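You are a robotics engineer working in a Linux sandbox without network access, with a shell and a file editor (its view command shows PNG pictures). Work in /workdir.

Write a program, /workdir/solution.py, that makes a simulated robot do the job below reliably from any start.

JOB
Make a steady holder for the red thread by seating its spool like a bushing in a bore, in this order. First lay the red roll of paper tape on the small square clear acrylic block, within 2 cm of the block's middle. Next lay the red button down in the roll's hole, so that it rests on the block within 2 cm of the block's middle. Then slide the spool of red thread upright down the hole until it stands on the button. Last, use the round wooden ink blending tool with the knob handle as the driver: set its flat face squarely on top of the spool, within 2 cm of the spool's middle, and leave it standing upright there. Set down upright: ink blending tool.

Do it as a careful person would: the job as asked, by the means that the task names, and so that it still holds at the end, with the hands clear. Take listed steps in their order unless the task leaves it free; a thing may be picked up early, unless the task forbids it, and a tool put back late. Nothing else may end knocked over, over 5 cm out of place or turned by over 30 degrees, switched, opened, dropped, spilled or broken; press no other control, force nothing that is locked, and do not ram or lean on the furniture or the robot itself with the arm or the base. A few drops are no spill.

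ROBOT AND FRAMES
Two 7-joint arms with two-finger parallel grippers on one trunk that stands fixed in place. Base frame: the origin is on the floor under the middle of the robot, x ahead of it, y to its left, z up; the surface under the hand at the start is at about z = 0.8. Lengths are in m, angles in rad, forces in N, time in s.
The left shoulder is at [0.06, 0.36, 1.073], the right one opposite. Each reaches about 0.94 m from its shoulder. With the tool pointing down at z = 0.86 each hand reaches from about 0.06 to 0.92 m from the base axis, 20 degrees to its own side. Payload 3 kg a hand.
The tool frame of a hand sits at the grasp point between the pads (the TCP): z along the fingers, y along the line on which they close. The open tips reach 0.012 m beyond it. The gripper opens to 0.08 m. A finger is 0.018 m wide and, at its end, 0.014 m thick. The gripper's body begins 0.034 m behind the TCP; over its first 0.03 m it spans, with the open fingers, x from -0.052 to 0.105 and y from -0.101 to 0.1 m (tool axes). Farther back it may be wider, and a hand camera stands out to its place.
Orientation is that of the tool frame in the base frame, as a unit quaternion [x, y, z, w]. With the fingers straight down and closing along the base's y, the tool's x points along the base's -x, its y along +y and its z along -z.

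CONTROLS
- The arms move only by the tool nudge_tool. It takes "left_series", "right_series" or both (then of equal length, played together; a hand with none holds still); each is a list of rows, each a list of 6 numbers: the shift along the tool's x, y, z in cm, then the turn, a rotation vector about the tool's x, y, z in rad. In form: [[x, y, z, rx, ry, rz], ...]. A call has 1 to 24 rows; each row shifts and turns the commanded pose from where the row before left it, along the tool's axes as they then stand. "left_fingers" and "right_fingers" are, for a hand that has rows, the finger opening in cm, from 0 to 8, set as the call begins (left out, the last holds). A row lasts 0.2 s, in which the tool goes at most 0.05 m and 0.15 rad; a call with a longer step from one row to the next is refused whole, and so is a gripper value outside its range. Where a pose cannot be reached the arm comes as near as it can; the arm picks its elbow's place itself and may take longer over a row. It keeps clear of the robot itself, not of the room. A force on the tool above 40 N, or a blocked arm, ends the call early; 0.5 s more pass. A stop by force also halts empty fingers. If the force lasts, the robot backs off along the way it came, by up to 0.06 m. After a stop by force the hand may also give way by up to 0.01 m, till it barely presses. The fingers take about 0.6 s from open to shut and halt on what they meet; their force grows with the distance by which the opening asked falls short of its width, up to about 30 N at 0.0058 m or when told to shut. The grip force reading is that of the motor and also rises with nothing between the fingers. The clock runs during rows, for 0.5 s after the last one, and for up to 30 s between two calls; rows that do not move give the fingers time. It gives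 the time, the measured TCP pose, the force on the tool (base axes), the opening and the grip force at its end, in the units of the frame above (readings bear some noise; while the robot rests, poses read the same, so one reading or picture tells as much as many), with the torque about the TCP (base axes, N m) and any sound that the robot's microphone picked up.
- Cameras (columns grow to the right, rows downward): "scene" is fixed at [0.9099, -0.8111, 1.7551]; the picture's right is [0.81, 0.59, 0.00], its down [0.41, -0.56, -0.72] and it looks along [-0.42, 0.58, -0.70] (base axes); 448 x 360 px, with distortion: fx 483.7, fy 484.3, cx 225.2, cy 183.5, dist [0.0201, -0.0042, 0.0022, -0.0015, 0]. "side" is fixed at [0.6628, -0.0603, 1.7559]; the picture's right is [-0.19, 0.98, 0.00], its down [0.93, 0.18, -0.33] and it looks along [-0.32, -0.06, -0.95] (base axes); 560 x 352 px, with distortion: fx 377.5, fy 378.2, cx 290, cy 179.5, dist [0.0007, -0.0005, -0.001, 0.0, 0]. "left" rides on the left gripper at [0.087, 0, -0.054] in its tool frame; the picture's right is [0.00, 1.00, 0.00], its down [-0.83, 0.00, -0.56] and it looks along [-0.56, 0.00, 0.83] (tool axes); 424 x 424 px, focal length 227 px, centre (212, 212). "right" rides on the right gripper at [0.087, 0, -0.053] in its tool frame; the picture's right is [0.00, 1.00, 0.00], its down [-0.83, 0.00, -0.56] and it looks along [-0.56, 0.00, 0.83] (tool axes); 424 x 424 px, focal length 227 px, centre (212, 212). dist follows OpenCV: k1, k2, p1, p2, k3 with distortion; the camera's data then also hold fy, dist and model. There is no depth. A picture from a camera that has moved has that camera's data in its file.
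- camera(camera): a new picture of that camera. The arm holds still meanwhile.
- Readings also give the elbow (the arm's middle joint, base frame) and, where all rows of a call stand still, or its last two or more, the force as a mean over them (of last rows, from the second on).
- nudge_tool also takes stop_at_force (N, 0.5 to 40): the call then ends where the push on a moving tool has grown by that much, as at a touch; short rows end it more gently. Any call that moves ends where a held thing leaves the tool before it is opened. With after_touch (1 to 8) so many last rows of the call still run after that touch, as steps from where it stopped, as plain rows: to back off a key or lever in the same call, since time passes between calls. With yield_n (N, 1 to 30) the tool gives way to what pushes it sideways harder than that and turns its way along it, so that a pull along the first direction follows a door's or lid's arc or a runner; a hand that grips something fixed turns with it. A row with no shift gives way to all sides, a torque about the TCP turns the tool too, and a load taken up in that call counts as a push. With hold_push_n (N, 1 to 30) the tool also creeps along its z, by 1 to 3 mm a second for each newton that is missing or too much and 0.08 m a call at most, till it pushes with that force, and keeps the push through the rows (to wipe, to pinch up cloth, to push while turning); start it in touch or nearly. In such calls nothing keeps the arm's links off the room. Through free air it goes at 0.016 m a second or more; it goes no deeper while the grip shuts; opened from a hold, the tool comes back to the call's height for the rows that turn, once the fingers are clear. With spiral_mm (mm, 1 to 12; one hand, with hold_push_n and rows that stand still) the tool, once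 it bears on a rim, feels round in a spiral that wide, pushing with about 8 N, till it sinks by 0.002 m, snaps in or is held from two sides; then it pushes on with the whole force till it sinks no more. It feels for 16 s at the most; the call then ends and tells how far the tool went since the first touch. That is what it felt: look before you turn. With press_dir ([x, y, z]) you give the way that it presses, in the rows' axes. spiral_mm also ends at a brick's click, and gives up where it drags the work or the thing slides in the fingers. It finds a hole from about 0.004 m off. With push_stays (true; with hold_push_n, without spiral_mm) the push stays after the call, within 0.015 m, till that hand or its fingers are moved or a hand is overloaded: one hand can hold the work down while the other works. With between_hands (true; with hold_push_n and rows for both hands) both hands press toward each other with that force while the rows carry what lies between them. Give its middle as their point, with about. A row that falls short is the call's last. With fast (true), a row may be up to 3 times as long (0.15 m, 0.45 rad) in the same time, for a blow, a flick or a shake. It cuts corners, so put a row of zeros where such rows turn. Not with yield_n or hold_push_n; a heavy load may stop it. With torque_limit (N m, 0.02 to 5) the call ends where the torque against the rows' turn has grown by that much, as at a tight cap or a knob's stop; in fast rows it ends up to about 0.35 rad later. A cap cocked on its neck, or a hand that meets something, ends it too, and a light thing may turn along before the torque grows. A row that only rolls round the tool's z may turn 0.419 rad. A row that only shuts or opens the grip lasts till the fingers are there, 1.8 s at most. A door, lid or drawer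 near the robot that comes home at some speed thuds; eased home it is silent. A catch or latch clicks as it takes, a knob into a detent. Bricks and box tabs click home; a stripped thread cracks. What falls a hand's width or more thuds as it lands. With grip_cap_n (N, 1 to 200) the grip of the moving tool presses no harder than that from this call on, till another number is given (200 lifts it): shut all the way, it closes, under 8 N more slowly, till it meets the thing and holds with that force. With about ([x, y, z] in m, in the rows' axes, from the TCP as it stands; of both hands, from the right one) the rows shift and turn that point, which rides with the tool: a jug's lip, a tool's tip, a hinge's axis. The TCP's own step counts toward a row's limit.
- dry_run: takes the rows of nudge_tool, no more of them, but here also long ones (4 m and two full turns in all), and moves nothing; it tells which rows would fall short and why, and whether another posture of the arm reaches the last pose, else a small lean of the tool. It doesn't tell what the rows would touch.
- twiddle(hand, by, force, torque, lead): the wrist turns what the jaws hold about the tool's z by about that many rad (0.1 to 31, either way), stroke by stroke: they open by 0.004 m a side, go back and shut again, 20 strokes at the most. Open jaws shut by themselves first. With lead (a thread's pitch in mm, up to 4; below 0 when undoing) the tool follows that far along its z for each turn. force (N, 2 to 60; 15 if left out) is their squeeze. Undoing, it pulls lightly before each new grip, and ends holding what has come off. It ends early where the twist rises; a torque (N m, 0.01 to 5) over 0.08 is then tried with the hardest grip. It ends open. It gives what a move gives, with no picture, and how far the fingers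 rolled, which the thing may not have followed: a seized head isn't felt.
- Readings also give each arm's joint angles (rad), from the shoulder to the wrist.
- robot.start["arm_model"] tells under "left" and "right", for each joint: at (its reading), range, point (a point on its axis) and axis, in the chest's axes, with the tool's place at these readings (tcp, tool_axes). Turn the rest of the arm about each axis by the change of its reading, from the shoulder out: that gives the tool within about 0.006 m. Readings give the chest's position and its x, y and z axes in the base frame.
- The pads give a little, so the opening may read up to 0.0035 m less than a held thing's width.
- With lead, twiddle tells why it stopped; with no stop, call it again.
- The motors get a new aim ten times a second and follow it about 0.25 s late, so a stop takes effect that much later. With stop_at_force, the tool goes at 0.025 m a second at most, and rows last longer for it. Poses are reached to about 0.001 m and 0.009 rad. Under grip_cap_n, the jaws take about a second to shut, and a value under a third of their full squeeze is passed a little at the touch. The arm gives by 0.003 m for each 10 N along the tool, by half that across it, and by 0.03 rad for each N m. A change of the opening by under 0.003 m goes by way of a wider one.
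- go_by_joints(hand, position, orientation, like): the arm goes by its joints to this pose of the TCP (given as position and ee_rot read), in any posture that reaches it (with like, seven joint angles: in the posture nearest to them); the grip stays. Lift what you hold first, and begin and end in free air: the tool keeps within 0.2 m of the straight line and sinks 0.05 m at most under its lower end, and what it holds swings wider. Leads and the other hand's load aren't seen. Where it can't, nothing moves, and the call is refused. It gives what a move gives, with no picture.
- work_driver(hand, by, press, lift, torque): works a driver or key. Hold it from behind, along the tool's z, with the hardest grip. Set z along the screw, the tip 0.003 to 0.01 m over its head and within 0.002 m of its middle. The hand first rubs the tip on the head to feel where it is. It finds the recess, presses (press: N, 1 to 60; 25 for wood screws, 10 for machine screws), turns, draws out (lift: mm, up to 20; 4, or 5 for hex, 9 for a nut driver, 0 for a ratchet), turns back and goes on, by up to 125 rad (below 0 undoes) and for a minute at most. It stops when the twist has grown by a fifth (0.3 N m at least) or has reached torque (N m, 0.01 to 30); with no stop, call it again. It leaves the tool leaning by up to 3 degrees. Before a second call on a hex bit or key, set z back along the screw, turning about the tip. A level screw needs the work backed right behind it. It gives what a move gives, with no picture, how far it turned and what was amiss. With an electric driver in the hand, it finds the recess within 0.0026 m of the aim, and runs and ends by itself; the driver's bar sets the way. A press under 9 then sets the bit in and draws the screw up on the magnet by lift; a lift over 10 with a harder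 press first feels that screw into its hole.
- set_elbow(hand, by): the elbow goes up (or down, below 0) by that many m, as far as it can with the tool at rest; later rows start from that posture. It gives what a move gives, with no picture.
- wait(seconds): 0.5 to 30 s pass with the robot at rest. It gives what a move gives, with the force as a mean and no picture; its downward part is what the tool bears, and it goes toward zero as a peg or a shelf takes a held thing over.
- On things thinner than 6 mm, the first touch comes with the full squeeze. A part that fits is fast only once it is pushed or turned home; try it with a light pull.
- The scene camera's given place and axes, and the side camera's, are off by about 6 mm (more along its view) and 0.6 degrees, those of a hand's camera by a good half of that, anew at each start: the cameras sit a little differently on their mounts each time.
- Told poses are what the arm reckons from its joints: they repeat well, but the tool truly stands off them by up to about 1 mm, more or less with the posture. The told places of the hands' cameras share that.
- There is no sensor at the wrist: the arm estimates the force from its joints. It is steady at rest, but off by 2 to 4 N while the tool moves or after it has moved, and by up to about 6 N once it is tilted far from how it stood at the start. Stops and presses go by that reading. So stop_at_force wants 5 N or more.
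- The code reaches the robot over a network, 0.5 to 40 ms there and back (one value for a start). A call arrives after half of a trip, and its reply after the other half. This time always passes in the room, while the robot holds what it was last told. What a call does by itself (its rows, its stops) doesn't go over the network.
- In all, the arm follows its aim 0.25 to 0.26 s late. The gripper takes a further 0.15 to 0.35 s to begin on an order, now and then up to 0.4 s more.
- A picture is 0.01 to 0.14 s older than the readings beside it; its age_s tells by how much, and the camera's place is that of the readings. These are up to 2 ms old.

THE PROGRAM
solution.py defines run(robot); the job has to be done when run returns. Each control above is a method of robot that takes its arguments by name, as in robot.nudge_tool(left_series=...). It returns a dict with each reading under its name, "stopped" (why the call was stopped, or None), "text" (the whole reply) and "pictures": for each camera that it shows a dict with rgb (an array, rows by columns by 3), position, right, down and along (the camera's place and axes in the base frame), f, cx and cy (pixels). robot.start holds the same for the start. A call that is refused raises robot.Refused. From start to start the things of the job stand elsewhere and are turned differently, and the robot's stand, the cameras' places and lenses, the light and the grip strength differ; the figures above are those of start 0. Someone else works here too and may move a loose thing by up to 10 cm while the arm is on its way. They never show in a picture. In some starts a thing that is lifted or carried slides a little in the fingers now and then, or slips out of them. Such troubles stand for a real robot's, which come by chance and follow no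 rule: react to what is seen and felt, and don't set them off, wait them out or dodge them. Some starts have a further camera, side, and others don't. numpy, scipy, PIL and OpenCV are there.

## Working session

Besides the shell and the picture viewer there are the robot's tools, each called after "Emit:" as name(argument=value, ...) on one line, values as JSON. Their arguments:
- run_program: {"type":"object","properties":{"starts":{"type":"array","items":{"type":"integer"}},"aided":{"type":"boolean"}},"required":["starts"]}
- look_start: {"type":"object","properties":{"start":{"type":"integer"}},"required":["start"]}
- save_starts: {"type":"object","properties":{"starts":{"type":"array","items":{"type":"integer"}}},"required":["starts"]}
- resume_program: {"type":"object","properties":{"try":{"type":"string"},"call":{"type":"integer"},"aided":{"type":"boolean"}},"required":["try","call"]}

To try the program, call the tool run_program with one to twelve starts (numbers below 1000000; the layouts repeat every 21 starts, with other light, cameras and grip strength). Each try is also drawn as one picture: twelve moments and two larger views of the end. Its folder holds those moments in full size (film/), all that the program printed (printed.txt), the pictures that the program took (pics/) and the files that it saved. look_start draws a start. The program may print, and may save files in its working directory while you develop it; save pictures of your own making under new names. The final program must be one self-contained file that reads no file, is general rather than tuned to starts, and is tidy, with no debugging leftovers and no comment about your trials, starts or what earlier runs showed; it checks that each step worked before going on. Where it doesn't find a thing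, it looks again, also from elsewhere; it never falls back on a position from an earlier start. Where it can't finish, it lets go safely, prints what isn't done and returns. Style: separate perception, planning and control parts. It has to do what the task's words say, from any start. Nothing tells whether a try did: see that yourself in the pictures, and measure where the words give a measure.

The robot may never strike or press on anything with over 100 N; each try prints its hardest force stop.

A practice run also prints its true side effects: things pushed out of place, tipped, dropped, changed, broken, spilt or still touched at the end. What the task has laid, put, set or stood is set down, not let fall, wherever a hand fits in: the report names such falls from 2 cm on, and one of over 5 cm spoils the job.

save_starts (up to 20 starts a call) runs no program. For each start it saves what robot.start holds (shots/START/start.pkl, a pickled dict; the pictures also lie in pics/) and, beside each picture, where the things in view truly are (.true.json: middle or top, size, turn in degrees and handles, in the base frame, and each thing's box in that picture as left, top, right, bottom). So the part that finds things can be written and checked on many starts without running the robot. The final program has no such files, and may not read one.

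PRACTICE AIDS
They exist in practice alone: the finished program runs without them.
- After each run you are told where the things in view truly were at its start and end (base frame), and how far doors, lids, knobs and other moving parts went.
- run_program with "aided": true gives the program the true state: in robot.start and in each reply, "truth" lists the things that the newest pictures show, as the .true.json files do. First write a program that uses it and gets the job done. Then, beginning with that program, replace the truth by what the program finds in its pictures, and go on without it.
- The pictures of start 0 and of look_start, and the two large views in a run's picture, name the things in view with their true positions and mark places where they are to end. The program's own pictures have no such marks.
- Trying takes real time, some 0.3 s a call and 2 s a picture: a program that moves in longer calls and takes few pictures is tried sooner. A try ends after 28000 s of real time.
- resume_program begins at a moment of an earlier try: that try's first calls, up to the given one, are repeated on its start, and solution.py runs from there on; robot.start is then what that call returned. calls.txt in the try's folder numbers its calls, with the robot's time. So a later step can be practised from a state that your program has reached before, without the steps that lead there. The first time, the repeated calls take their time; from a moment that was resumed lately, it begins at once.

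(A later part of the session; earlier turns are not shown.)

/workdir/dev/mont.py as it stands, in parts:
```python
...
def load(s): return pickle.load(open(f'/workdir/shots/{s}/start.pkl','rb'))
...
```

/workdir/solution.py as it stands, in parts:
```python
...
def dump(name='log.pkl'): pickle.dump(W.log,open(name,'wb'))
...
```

View /workdir/runs/013_start0/film.png

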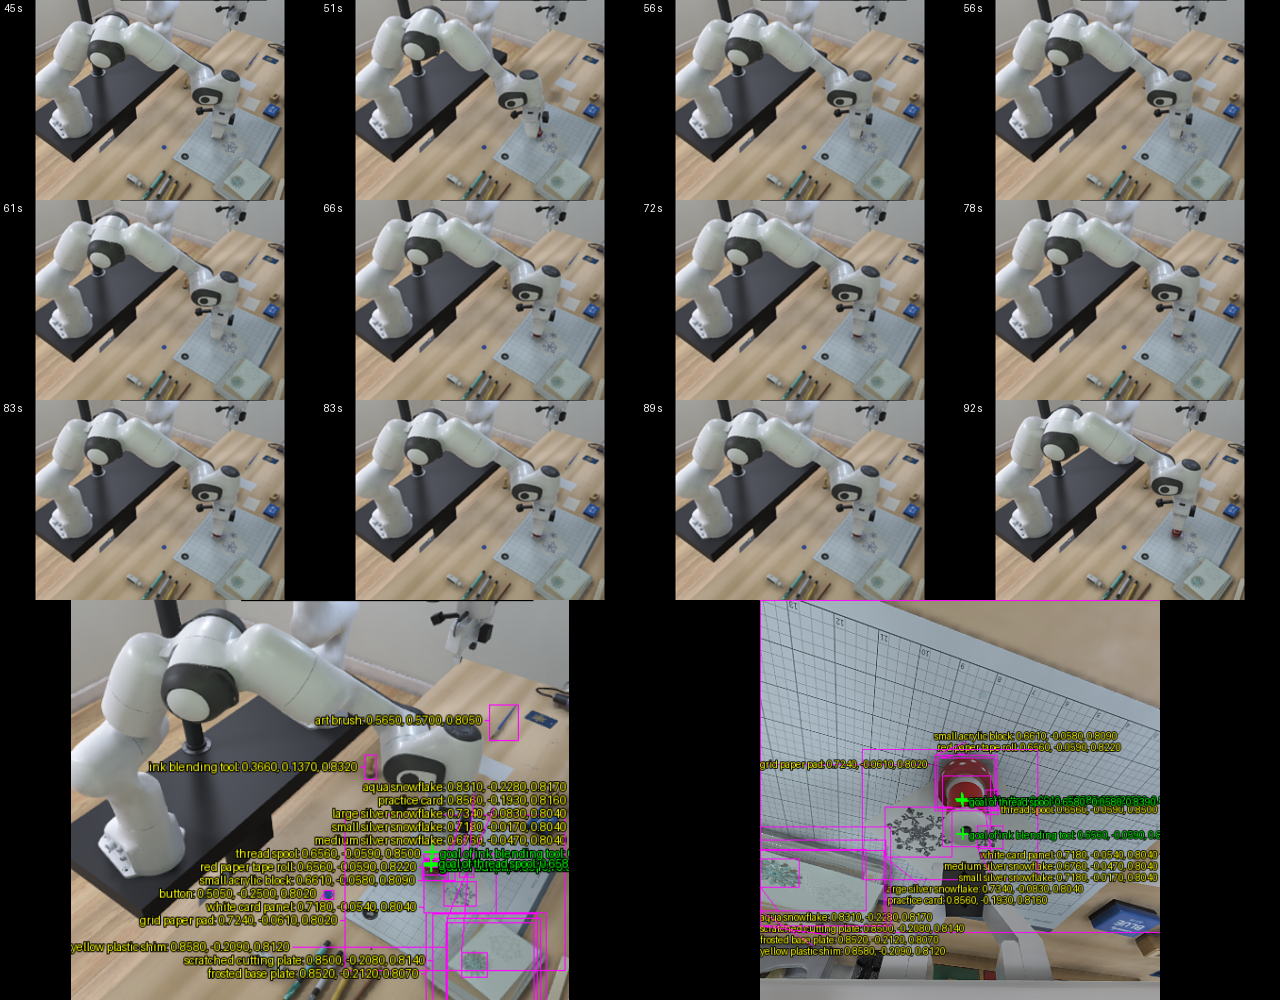

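```bash
cd /workdir; ls; ls dev; python3 - <<'E'
import json,glob,collections
S=collections.defaultdict(collections.Counter)
for f in glob.glob('shots/*/pics/*.true.json'):
    d=json.load(open(f))
    th=d['things'] if isinstance(d,dict) else d
    for t in th:
        S[t['name']][str(t.get('size'))]+=1
for k,v in S.items(): print(k,dict(v))
E
cat shots/0/pics/*right*.true.json | head -80
```

```text
dev
pics
runs
shots
solution.py
start0
a.png
b.png
base.py
cam.py
crop.py
e1.py
e10.py
e11.py
e12.py
e13.py
e14.py
e15.py
e16.py
e17.py
e18.py
e19.py
e2.py
e20.py
e3.py
e4.py
e5.py
e6.py
e7.py
e8.py
e9.py
ins.py
m0.png
mont.py
sc.png
sd.png
sheet.py
showlog.py
tile.py
red paper tape roll {'[0.042, 0.04, 0.015]': 160}
small acrylic block {'[0.048, 0.048, 0.01]': 160}
button {'[0.022, 0.021, 0.004]': 312}
thread spool {'[0.028, 0.028, 0.043]': 160}
ink blending tool {'[0.032, 0.032, 0.065]': 160}
medium silver snowflake {'[0.05, 0.05, 0.0]': 104}
large silver snowflake {'[0.07, 0.061, 0.0]': 84}
white card panel {'[0.108, 0.14, 0.001]': 80}
grid paper pad {'[0.432, 0.318, 0.004]': 64}
small silver snowflake {'[0.035, 0.031, 0.0]': 60}
aqua snowflake {'[0.05, 0.05, 0.002]': 24}
large acrylic block {'[0.084, 0.064, 0.012]': 136}
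scratched cutting plate {'[0.186, 0.136, 0.003]': 16}
white background card {'[0.075, 0.1, 0.0]': 112}
silver sparkle pen {'[0.011, 0.011, 0.139]': 112}
teal sparkle pen {'[0.011, 0.011, 0.139]': 116}
glue nozzle {'[0.018, 0.018, 0.033]': 80}
fine-tip glue bottle {'[0.024, 0.024, 0.061]': 80}
gold sparkle pen {'[0.011, 0.011, 0.139]': 72}
cream note card {'[0.089, 0.064, 0.0]': 108}
teal pen cap {'[0.011, 0.011, 0.04]': 32}
wax picker {'[0.008, 0.008, 0.134]': 76}
noel stamp {'[0.05, 0.03, 0.026]': 48}
blue ink pad lid {'[0.075, 0.052, 0.011]': 60}
blue ink pad {'[0.075, 0.052, 0.014]': 48}
joy stamp {'[0.05, 0.03, 0.026]': 4}
star punch button {'None': 4}
practice card {'[0.152, 0.108, 0.0]': 8}
yellow plastic shim {'[0.15, 0.116, 0.001]': 8}
frosted base plate {'[0.2, 0.15, 0.008]': 12}
silver pen cap {'[0.011, 0.011, 0.04]': 24}
gold pen cap {'[0.011, 0.011, 0.04]': 20}
medium snowflake die {'[0.052, 0.052, 0.001]': 4}
art brush {'[0.225, 0.009, 0.01]': 8}
{"time_s": 0.0, "things": [{"name": "red paper tape roll", "centre": [0.353, -0.225, 0.807], "size": [0.042, 0.04, 0.015], "yaw": -166.0, "tilt": 0, "foot_top_z": [0.8, 0.815], "box": [274, 0, 310, 15]}, {"name": "small acrylic block", "centre": [0.662, -0.058, 0.809], "size": [0.048, 0.048, 0.01], "yaw": -75.0, "tilt": 0, "foot_top_z": [0.804, 0.814], "box": [335, 203, 366, 230]}, {"name": "button", "centre": [0.532, -0.38, 0.802], "size": [0.022, 0.021, 0.004], "yaw": 92.0, "tilt": 0, "foot_top_z": [0.8, 0.804], "box": [164, 139, 178, 153]}, {"name": "thread spool", "centre": [0.443, 0.155, 0.821], "size": [0.028, 0.028, 0.043], "yaw": 37.0, "tilt": 0, "foot_top_z": [0.8, 0.843]}, {"name": "ink blending tool", "centre": [0.366, 0.137, 0.832], "size": [0.032, 0.032, 0.065], "yaw": 111.0, "tilt": 0, "foot_top_z": [0.8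, 0.865]}, {"name": "large acrylic block", "centre": [0.605, 0.225, 0.806], "size": [0.084, 0.064, 0.012], "yaw": -82.0, "tilt": 0, "foot_top_z": [0.8, 0.812]}, {"name": "cream note card", "centre": [0.705, 0.225, 0.8], "size": [0.089, 0.064, 0.0], "yaw": -87.0, "tilt": 0, "foot_top_z": [0.8, 0.8]}, {"name": "white background card", "centre": [0.62, 0.35, 0.8], "size": [0.075, 0.1, 0.0], "yaw": -94.0, "tilt": 0, "foot_top_z": [0.8, 0.8]}, {"name": "blue ink pad lid", "centre": [0.805, 0.225, 0.812], "size": [0.075, 0.052, 0.011], "yaw": -95.0, "tilt": 0, "foot_top_z": [0.807, 0.818]}, {"name": "blue ink pad", "centre": [0.805, 0.225, 0.807], "size": [0.075, 0.052, 0.014], "yaw": -95.0, "tilt": 0, "foot_top_z": [0.8, 0.813]}, {"name": "button", "centre": [0.505, -0.25, 0.802], "size": [0.022, 0.021, 0.004], "yaw": -90.0, "tilt": 0, "foot_top_z": [0.8, 0.804], "box": [248, 121, 263, 136]}, {"name": "noel stamp", "centre": [0.785, 0.32, 0.813], "size": [0.05, 0.03, 0.026], "yaw": -100.0, "tilt": 0, "foot_top_z": [0.8, 0.826]}, {"name": "teal sparkle pen", "centre": [0.577, -0.415, 0.806], "size": [0.011, 0.011, 0.139], "yaw": 92.0, "tilt": 90, "foot_top_z": [0.8, 0.811], "box": [131, 169, 195, 178]}, {"name": "fine-tip glue bottle", "centre": [0.505, -0.45, 0.812], "size": [0.024, 0.024, 0.061], "yaw": -90.0, "tilt": 90, "foot_top_z": [0.8, 0.824], "box": [108, 107, 132, 148]}, {"name": "glue nozzle", "centre": [0.545, -0.45, 0.812], "size": [0.018, 0.018, 0.033], "yaw": -90.0, "tilt": 90, "foot_top_z": [0.803, 0.821], "box": [119, 145, 132, 167]}, {"name": "silver sparkle pen", "centre": [0.614, -0.418, 0.806], "size": [0.011, 0.011, 0.139], "yaw": 95.0, "tilt": 90, "foot_top_z": [0.8, 0.811], "box": [133, 187, 194, 198]}]}
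```

```bash
cd /workdir; cat dev/base.py dev/cam.py dev/mont.py dev/tile.py dev/showlog.py dev/crop.py
```

```text
import numpy as np, pickle, json
from scipy.spatial.transform import Rotation as Rot
def down(yaw=0.0, lean=0.0):
    return Rot.from_euler('z', yaw) * Rot.from_quat([0,1,0,0]) * Rot.from_euler('y', lean)
class W: last=None; log=[]; truth=None
class A:
    def __init__(s, robot, side):
        s.r=robot; s.side=side
        if W.last is None: W.last=robot.start; W.truth=robot.start.get('truth')
        s.sync()
    def sync(s): s.cp=s.p; s.cR=s.R
    @property
    def p(s): return np.array(W.last[s.side+'_position'])
    @property
    def R(s): return Rot.from_quat(W.last[s.side+'_ee_rot'])
    def go(s,p,R=None,f=None,step=0.04,astep=0.14,say=True,hold=0,**kw):
        R=s.cR if R is None else R; p=np.array(p,float); p0,R0=s.cp,s.cR
        rv=(R0.inv()*R).as_rotvec()
        n=int(max(1,np.ceil(np.linalg.norm(p-p0)/step),np.ceil(np.linalg.norm(rv)/astep)))
        rows=[list(map(float,np.r_[(R0*Rot.from_rotvec(rv*i/n)).inv().apply((p-p0)/n)*100,rv/n])) for i in range(n)]+[[0.]*6]*hold
        s.cp,s.cR=p,R
        for i in range(0,len(rows),24):
            a={s.side+'_series':rows[i:i+24]}
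            if f is not None: a[s.side+'_fingers']=f
            W.last=s.r.nudge_tool(**a,**kw)
            if W.last['stopped']: s.sync(); break
        if say: s.say('go',p,R)
        return W.last
    def settle(s,p,R=None,n=3,tol=0.0002):
        p=np.array(p,float)
        for i in range(n):
            e=p-s.p
            if np.linalg.norm(e)<tol: break
            s.go(s.cp+e,None,say=False); s.say('  settle',p,R)
    def say(s,tag,p=None,R=None):
        l=W.last
        print(tag,'t',l['time'],'p',s.p,'err',None if p is None else ((s.p-np.array(p))*1000).round(1),None if R is None else (R.inv()*s.R).as_rotvec().round(4),'F',l[s.side+'_contact_force'],'w',l[s.side+'_width'],l[s.side+'_finger_force'],'stop',(l['stopped'] or '')[:60],*[f'{k}={v}' for k,v in l.items() if not k.startswith(('left','right','chest','stop')) and k not in('text','time','stopped','truth','pictures','arm_model')])
    def grip(s,f,n=1,**kw):
        W.last=s.r.nudge_tool(**{s.side+'_series':[[0]*6]*n,s.side+'_fingers':f},**kw); s.say('grip')
    def pic(s,tag,cam=None,show=()):
        cam=cam or s.side
        r=s.r.camera(camera=cam); W.truth=r.get('truth')
        W.log.append((tag,cam,r['pictures'][cam],{k:v for k,v in W.last.items() if k not in('pictures',)},r.get('truth')))
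        print('pic',tag,[(x['name'].split()[-1],x['centre'],x['tilt']) for x in (W.truth or []) if x['name'].split()[-1] in show])
        return r['pictures'][cam]
def dump(name='log.pkl'): pickle.dump(W.log,open(name,'wb'))
def truth(name):
    return [np.array(x['centre']) for x in W.truth if x['name']==name]
import numpy as np, cv2, json
def loadpic(path):
    c=json.load(open(path+'.json')); c={k:(np.array(v) if isinstance(v,list) else v) for k,v in c.items()}
    c['rgb']=cv2.imread(path+'.png')[...,::-1].copy(); return c
def proj(c,P):
    d=np.asarray(P)-c['position']; z=d@c['along']; x=d@c['right']/z; y=d@c['down']/z
    if 'dist' in c:
        k1,k2,p1,p2,k3=c['dist']; r2=x*x+y*y; g=1+k1*r2+k2*r2*r2+k3*r2**3
        x,y=x*g+2*p1*x*y+p2*(r2+2*x*x),y*g+p1*(r2+2*y*y)+2*p2*x*y
    return np.stack([c['f']*x+c['cx'],c.get('fy',c['f'])*y+c['cy']],-1)
def ortho(c,ctr,z,half,res):
    g=np.arange(-half,half,res)+res/2
    X,Y=np.meshgrid(ctr[0]+g,ctr[1]+g,indexing='ij')
    uv=proj(c,np.stack([X,Y,np.full_like(X,z)],-1)).astype(np.float32)-0.5
    return cv2.remap(c['rgb'],uv[...,0],uv[...,1],cv2.INTER_CUBIC)
import pickle,sys,numpy as np,cv2
def load(s): return pickle.load(open(f'/workdir/shots/{s}/start.pkl','rb'))
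if __name__=='__main__':
    s=int(sys.argv[1]); d=load(s)
    ims=[]
    for c in ['scene','side','left','right']:
        im=np.zeros((848,1120,3),np.uint8)
        if c in d['pictures']:
            r=cv2.resize(d['pictures'][c]['rgb'],None,fx=2,fy=2,interpolation=cv2.INTER_CUBIC)[:848,:1120]
            im[:r.shape[0],:r.shape[1]]=r
        ims.append(im)
    m=np.vstack([np.hstack([ims[0][:720,:900],ims[1][:720]]),np.hstack([ims[2][:,:900],ims[3]])])
    cv2.imwrite(f'/workdir/dev/m{s}.png',m[...,::-1])
import sys,numpy as np,cv2,os
def tile(ims,labels=None,n=4,scale=1.0):
    out=[]
    H=max(i.shape[0] for i in ims); W=max(i.shape[1] for i in ims)
    for k,i in enumerate(ims):
        c=np.zeros((H,W,3),np.uint8); c[:i.shape[0],:i.shape[1]]=i
        if scale!=1: c=cv2.resize(c,None,fx=scale,fy=scale,interpolation=cv2.INTER_CUBIC if scale>1 else cv2.INTER_AREA)
        if labels: cv2.putText(c,str(labels[k]),(4,16),0,0.5,(0,0,0),3); cv2.putText(c,str(labels[k]),(4,16),0,0.5,(0,255,255),1)
        out.append(c)
    n=min(n,len(out))
    while len(out)%n: out.append(out[0]*0)
    return np.vstack([np.hstack(out[i:i+n]) for i in range(0,len(out),n)])
if __name__=='__main__':
    o,n,sc=sys.argv[1],int(sys.argv[2]),float(sys.argv[3]); fs=sys.argv[4:]
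    cv2.imwrite(o,tile([cv2.imread(f) for f in fs],[os.path.basename(f) for f in fs],n,sc))
import sys,pickle,cv2,glob
from tile import tile
run=sys.argv[1]; run=sorted(glob.glob('/workdir/runs/*'))[-1] if run=='last' else glob.glob(f'/workdir/runs/{run}*')[0]
log=pickle.load(open(run+'/log.pkl','rb')); n=int(sys.argv[2]); sc=float(sys.argv[3])
sel=[(i,l) for i,l in enumerate(log) if len(sys.argv)<5 or any(a==str(i) or (not a.isdigit() and a in l[0]) for a in sys.argv[4:])]
cv2.imwrite('/workdir/dev/a.png',tile([l[2]['rgb'][...,::-1] for i,l in sel],[f'{i} {l[0]}' for i,l in sel],n,sc))
import sys,pickle,cv2,glob
from tile import tile
run=sys.argv[1]; run=sorted(glob.glob('/workdir/runs/*'))[-1] if run=='last' else glob.glob(f'/workdir/runs/{run}*')[0]
log=pickle.load(open(run+'/log.pkl','rb')); n=int(sys.argv[2]); sc=float(sys.argv[3]); x0,y0,x1,y1=map(int,sys.argv[4].split(','))
sel=[(i,l) for i,l in enumerate(log) if len(sys.argv)<6 or any(a==str(i) or (not a.isdigit() and a in l[0]) for a in sys.argv[5:])]
cv2.imwrite('/workdir/dev/a.png',tile([l[2]['rgb'][y0:y1,x0:x1,::-1] for i,l in sel],[f'{i} {l[0]}' for i,l in sel],n,sc))
```

```bash
cd /workdir/dev; python3 mont.py 3; python3 - <<'E'
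import json,glob
for s in range(21):
    d=json.load(open(glob.glob(f'/workdir/shots/{s}/pics/*right*.true.json')[0]))['things']
    g=lambda n:[tuple(t['centre'][:2]) for t in d if t['name']==n]
    import pickle
    st=pickle.load(open(f'/workdir/shots/{s}/start.pkl','rb'))
    print(s,'blk',g('small acrylic block'),'roll',g('red paper tape roll'),'btn',g('button'),'sp',g('thread spool'),'tool',g('ink blending tool'),'L',st['left_position'],'R',st['right_position'])
E
```

```text
0 blk [(0.662, -0.058)] roll [(0.353, -0.225)] btn [(0.532, -0.38), (0.505, -0.25)] sp [(0.443, 0.155)] tool [(0.366, 0.137)] L [0.6303, 0.2029, 1.0499] R [0.5032, -0.3123, 1.1013]
1 blk [(0.712, -0.058)] roll [(0.504, 0.103)] btn [(0.538, -0.299), (0.555, -0.25)] sp [(0.565, 0.101)] tool [(0.43, 0.1)] L [0.53, 0.2429, 1.1238] R [0.5326, -0.2032, 1.0682]
2 blk [(0.712, -0.108)] roll [(0.4, -0.046)] btn [(0.516, -0.231), (0.555, -0.3)] sp [(0.578, 0.019)] tool [(0.464, 0.059)] L [0.6073, 0.1959, 1.1471] R [0.5177, -0.3074, 1.116]
3 blk [(0.712, -0.008)] roll [(0.476, -0.167)] btn [(0.416, -0.197), (0.555, -0.2)] sp [(0.588, 0.353)] tool [(0.462, 0.05)] L [0.5187, 0.3373, 1.1496] R [0.6708, -0.1307, 1.1222]
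4 blk [(0.712, -0.058)] roll [(0.398, 0.093)] btn [(0.407, -0.238), (0.555, -0.25)] sp [(0.533, 0.273)] tool [(0.479, 0.078)] L [0.4977, 0.2789, 1.0788] R [0.4971, -0.1488, 1.0647]
5 blk [(0.612, -0.058)] roll [(0.449, -0.205)] btn [(0.493, -0.133), (0.455, -0.25)] sp [(0.467, 0.376)] tool [(0.441, -0.08)] L [0.5987, 0.2777, 1.1022] R [0.555, -0.2037, 1.1448]
6 blk [(0.612, -0.058)] roll [(0.317, -0.061)] btn [(0.274, -0.264), (0.455, -0.25)] sp [(0.362, 0.291)] tool [(0.389, 0.189)] L [0.4132, 0.3107, 1.1152] R [0.6722, -0.1363, 1.0514]
7 blk [(0.862, 0.042)] roll [(0.598, 0.025)] btn [(0.57, -0.231), (0.705, -0.15)] sp [(0.627, 0.212)] tool [(0.536, 0.088)] L [0.4682, 0.3096, 1.0666] R [0.6353, -0.1921, 1.1171]
8 blk [(0.612, -0.008)] roll [(0.478, -0.038)] btn [(0.444, -0.302), (0.455, -0.2)] sp [(0.444, 0.068)] tool [(0.381, -0.065)] L [0.6376, 0.1486, 1.1052] R [0.4601, -0.2706, 1.1215]
9 blk [(0.612, -0.108)] roll [(0.386, -0.15)] btn [(0.475, -0.349), (0.455, -0.3)] sp [(0.399, 0.083)] tool [(0.316, 0.11)] L [0.4891, 0.1822, 1.0549] R [0.4273, -0.3051, 1.149]
10 blk [(0.612, -0.008)] roll [(0.312, -0.089)] btn [(0.375, -0.008), (0.455, -0.2)] sp [(0.413, 0.167)] tool [(0.42, 0.32)] L [0.5057, 0.3232, 1.1285] R [0.515, -0.1378, 1.0998]
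11 blk [(0.662, -0.008)] roll [(0.453, -0.152)] btn [(0.529, -0.237), (0.505, -0.2)] sp [(0.47, 0.342)] tool [(0.499, 0.271)] L [0.4852, 0.3605, 1.1355] R [0.6417, -0.2115, 1.0673]
12 blk [(0.612, -0.058)] roll [(0.351, -0.222)] btn [(0.469, -0.198), (0.455, -0.25)] sp [(0.352, 0.154)] tool [(0.474, 0.296)] L [0.4845, 0.2407, 1.1495] R [0.5742, -0.2728, 1.0506]
13 blk [(0.712, -0.058)] roll [(0.415, -0.08)] btn [(0.368, -0.225), (0.555, -0.25)] sp [(0.477, 0.347)] tool [(0.449, 0.15)] L [0.4411, 0.2663, 1.1262] R [0.5211, -0.1046, 1.0808]
14 blk [(0.612, -0.008)] roll [(0.37, -0.2)] btn [(0.462, -0.336)] sp [(0.496, 0.062)] tool [(0.383, 0.068)] L [0.605, 0.1267, 1.0476] R [0.4663, -0.3151, 1.1217]
15 blk [(0.612, -0.058)] roll [(0.454, 0.029)] btn [(0.36, -0.348), (0.455, -0.25)] sp [(0.493, -0.03)] tool [(0.381, -0.029)] L [0.6073, 0.1121, 1.1317] R [0.4801, -0.2519, 1.1066]
16 blk [(0.712, -0.008)] roll [(0.505, -0.232)] btn [(0.53, -0.014), (0.555, -0.2)] sp [(0.598, 0.409)] tool [(0.483, 0.14)] L [0.4416, 0.2891, 1.1215] R [0.5448, -0.1172, 1.0726]
17 blk [(0.612, -0.058)] roll [(0.462, -0.198)] btn [(0.282, -0.089), (0.455, -0.25)] sp [(0.353, 0.146)] tool [(0.426, 0.223)] L [0.4877, 0.2517, 1.097] R [0.5477, -0.1742, 1.1392]
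18 blk [(0.662, -0.058)] roll [(0.384, 0.067)] btn [(0.435, -0.326), (0.505, -0.25)] sp [(0.404, 0.163)] tool [(0.371, -0.136)] L [0.5012, 0.2123, 1.0471] R [0.5655, -0.2144, 1.0943]
19 blk [(0.662, -0.058)] roll [(0.397, -0.197)] btn [(0.515, -0.376), (0.505, -0.25)] sp [(0.545, 0.051)] tool [(0.333, -0.061)] L [0.3325, 0.0475, 1.1487] R [0.5455, -0.4008, 1.1414]
20 blk [(0.662, -0.058)] roll [(0.523, 0.022)] btn [(0.334, -0.269), (0.505, -0.25)] sp [(0.466, 0.257)] tool [(0.375, 0.042)] L [0.5103, 0.2632, 1.0556] R [0.4887, -0.1904, 1.1346]
```

View /workdir/dev/m3.png

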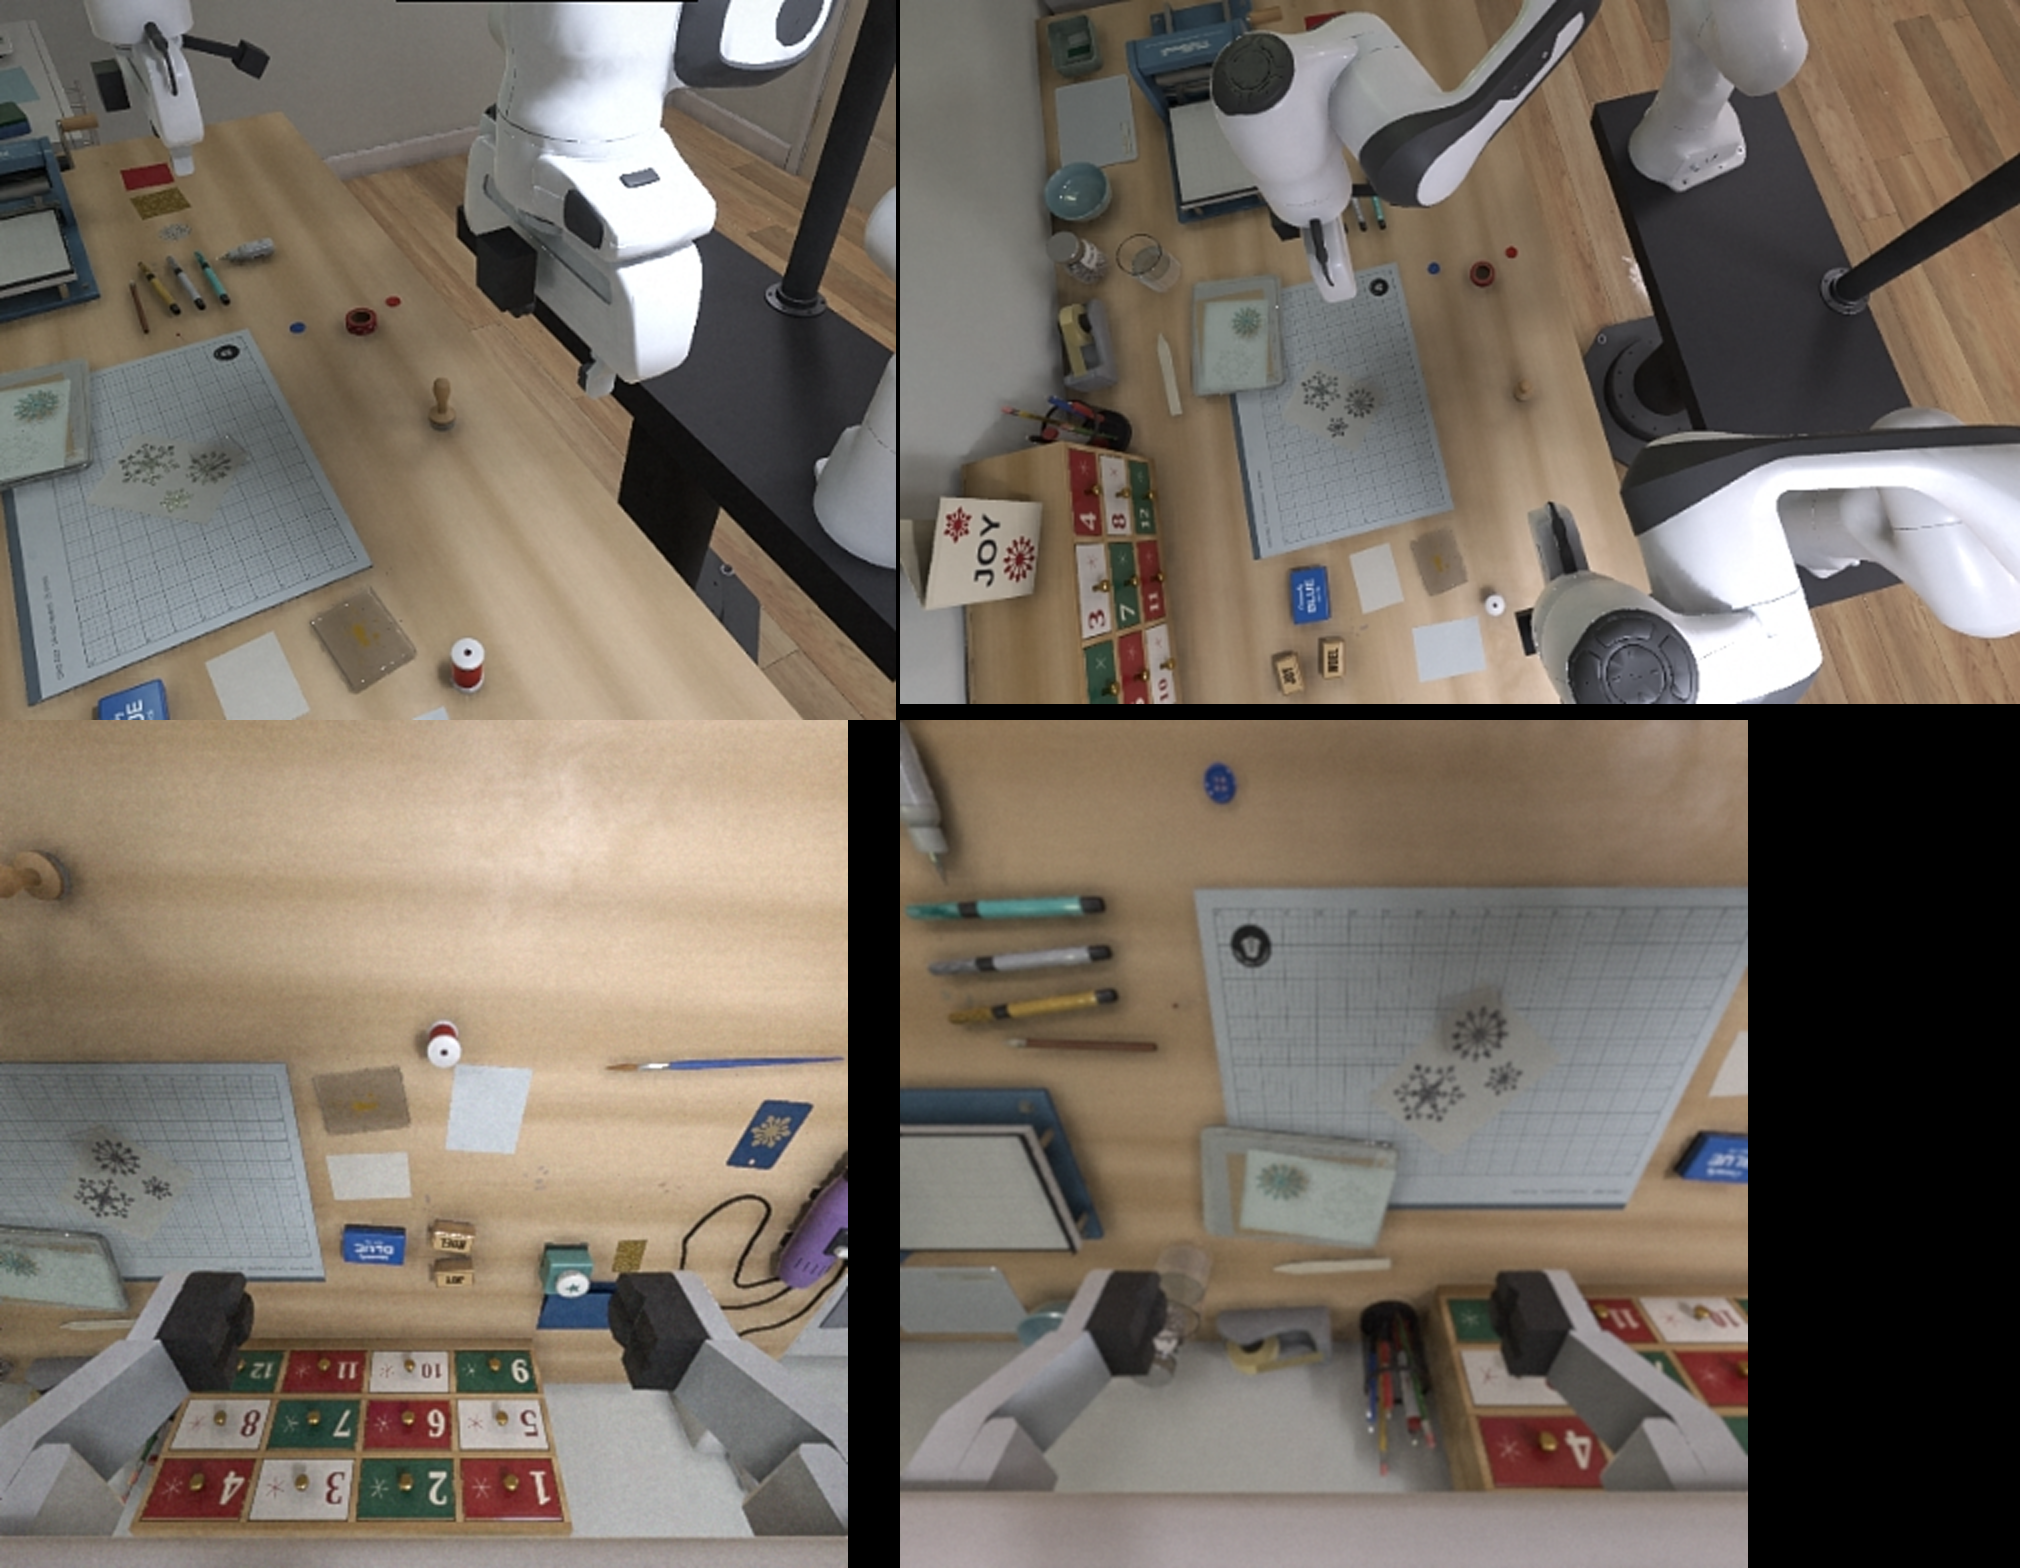

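```bash
mkdir -p /workdir/src; cd /workdir/dev; python3 - <<'E'
import pickle
st=pickle.load(open('/workdir/shots/3/start.pkl','rb'))
print({k:v for k,v in st['pictures']['left'].items() if k!='rgb'})
print(st['left_position'],st['left_ee_rot']); print(st['arm_model']['left'])
E
cat > collect.py <<'E'
import numpy as np, pickle
from scipy.spatial.transform import Rotation as Rot
def down(yaw=0.0, lean=0.0):
    return Rot.from_euler('z', yaw) * Rot.from_quat([0,1,0,0]) * Rot.from_euler('y', lean)
LOG=[]; TR={}
class G: last=None
def note(r):
    for t in r.get('truth') or []:
        if t['name']=='button':
            TR.setdefault('buttons',{})[tuple(np.round(t['centre'][:2],2))]=t['centre']
        else: TR[t['name']]=np.array(t['centre'])
class A:
    def __init__(s,r,side):
        s.r=r; s.side=side; s.p=np.array(r.start[side+'_position']); s.h=0.; s.l=0.
        s.sh=np.array([0.06,0.36 if side=='left' else -0.36])
    def go(s,p,h,l=0.):
        p=np.array(p,float)
        n=int(max(1,np.ceil(np.linalg.norm(p-s.p)/0.045),np.ceil(np.hypot(h-s.h,l-s.l)/0.14)))
        Rs=[down(s.h+(h-s.h)*i/n,s.l+(l-s.l)*i/n) for i in range(n+1)]
        rows=[[float(v) for v in np.r_[Rs[i].inv().apply((p-s.p)/n)*100,(Rs[i].inv()*Rs[i+1]).as_rotvec()]] for i in range(n)]
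        for i in range(0,n,24): G.last=s.r.nudge_tool(**{s.side+'_series':rows[i:i+24]})
        s.p,s.h,s.l=p,h,l
        e=np.array(G.last[s.side+'_position'])-p; a=(down(h,l).inv()*Rot.from_quat(G.last[s.side+'_ee_rot'])).magnitude()
        if np.linalg.norm(e)>0.002 or a>0.015 or G.last['stopped']:
            print('SHORT',s.side,p.round(3),round(h,2),l,e.round(4),round(a,3),G.last['stopped'],G.last[s.side+'_joint angles'])
    def pic(s,tag,cam=None):
        cam=cam or s.side; r=s.r.camera(camera=cam); note(r)
        LOG.append((tag,cam,r['pictures'][cam],{k:v for k,v in G.last.items() if k not in('pictures','truth')},r.get('truth')))
    def az(s,p): return np.arctan2(p[1]-s.sh[1],p[0]-s.sh[0])
def run(robot):
    note(robot.start); G.last=robot.start
    L,R=A(robot,'left'),A(robot,'right')
    for k,(x,z,l) in enumerate([(0.33,1.08,0.15),(0.50,1.08,0.15),(0.45,1.12,0.5)]):
        L.go((x,0.2,z),0,l); R.go((x,-0.2,z),0,l); L.pic(f'S{k}'); R.pic(f'S{k}')
    park=lambda a:a.go((0.38,a.sh[1]*1.35,1.12),0,0)
    park(L); park(R)
    def tour(a,name,p,views):
        az=a.az(p); a.go((p[0],p[1],1.0),az)
        for i,(dh,z) in enumerate(views):
            a.go((p[0],p[1],z),az+dh); a.pic(f'{name}{i}')
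        a.go((p[0],p[1],1.0),az)
    b=TR['small acrylic block']; blue=b[:2]+[-0.157,-0.192]
    btn=max(TR['buttons'].values(),key=lambda c:np.linalg.norm(c[:2]-blue))
    tour(R,'roll',TR['red paper tape roll'],[(-1.5,0.9),(0,0.9),(1.5,0.9),(1.5,0.96)])
    tour(R,'button',btn,[(0,0.9),(1.5,0.9)])
    az=R.az(b); u=np.array([np.cos(az),np.sin(az)]); d=np.linalg.norm(b[:2]-R.sh); q=R.sh+u*min(d,0.78)
    R.go((*(q-0.05*u),1.0),az); R.pic('block0')
    R.go((*q,0.91),az); R.pic('block1')
    R.go((*q,0.91),az+1.5); R.pic('block2')
    R.go((*q,0.91),az+3.0); R.pic('block3')
    R.go((*q,1.0),az); park(R)
    tour(L,'spool',TR['thread spool'],[(-1.5,0.92),(0,0.92),(1.5,0.92),(1.5,0.98)])
    tour(L,'tool',TR['ink blending tool'],[(0,0.93),(1.5,0.93)])
    az=L.az(b); u=np.array([np.cos(az),np.sin(az)]); d=np.linalg.norm(b[:2]-L.sh); q=L.sh+u*min(d,0.77)
    L.go((*(q-0.05*u),1.0),az); L.pic('block4')
    L.go((*q,0.91),az); L.pic('block5')
    pickle.dump(LOG,open('log.pkl','wb'))
E
cp collect.py ../solution.py
```

```text
{'position': array([0.4319, 0.3374, 1.2027]), 'right': array([-0.0017,  1.    , -0.0019]), 'down': array([0.8272, 0.0025, 0.5618]), 'along': array([ 5.618e-01, -5.000e-04, -8.272e-01]), 'f': 227.1, 'cx': 212.0, 'cy': 212.0, 'age_s': 0.049}
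[0.5187, 0.3373, 1.1496] [0.0, 1.0, 0.0, 0.0]
{'at': [-0.00105, -0.31486, 0.04468, 2.20522, 0.01466, 1.25105, 0.03718], 'range': [[-2.86234, 2.86234], [-1.72788, 1.72788], [-2.86234, 2.86234], [0.10472, 3.03687], [-2.86234, 2.86234], [-0.57596, 3.12414], [-3.64774, 2.07694]], 'point': [[0.06, 0.36, 0.0], [0.06, 0.36, 0.0], [-0.0379, 0.3599, 0.3005], [0.0405, 0.3563, 0.326], [0.4307, 0.3407, 0.2836], [0.4307, 0.3407, 0.2836], [0.5186, 0.3375, 0.1766]], 'axis': [[0.0, 0.0, -1.0], [-0.0011, 1.0, 0.0], [0.3097, 0.0003, -0.9508], [0.0414, 0.999, 0.0138], [-0.9487, 0.0349, 0.3144], [0.0368, 0.9993, 0.0], [0.0, 0.0, 1.0]], 'slides': [False, False, False, False, False, False, False], 'tcp': [0.5186, 0.3375, 0.0766], 'tool_axes': [[-1.0, -0.0003, 0.0], [-0.0003, 1.0, 0.0], [0.0, 0.0, -1.0]]}
```

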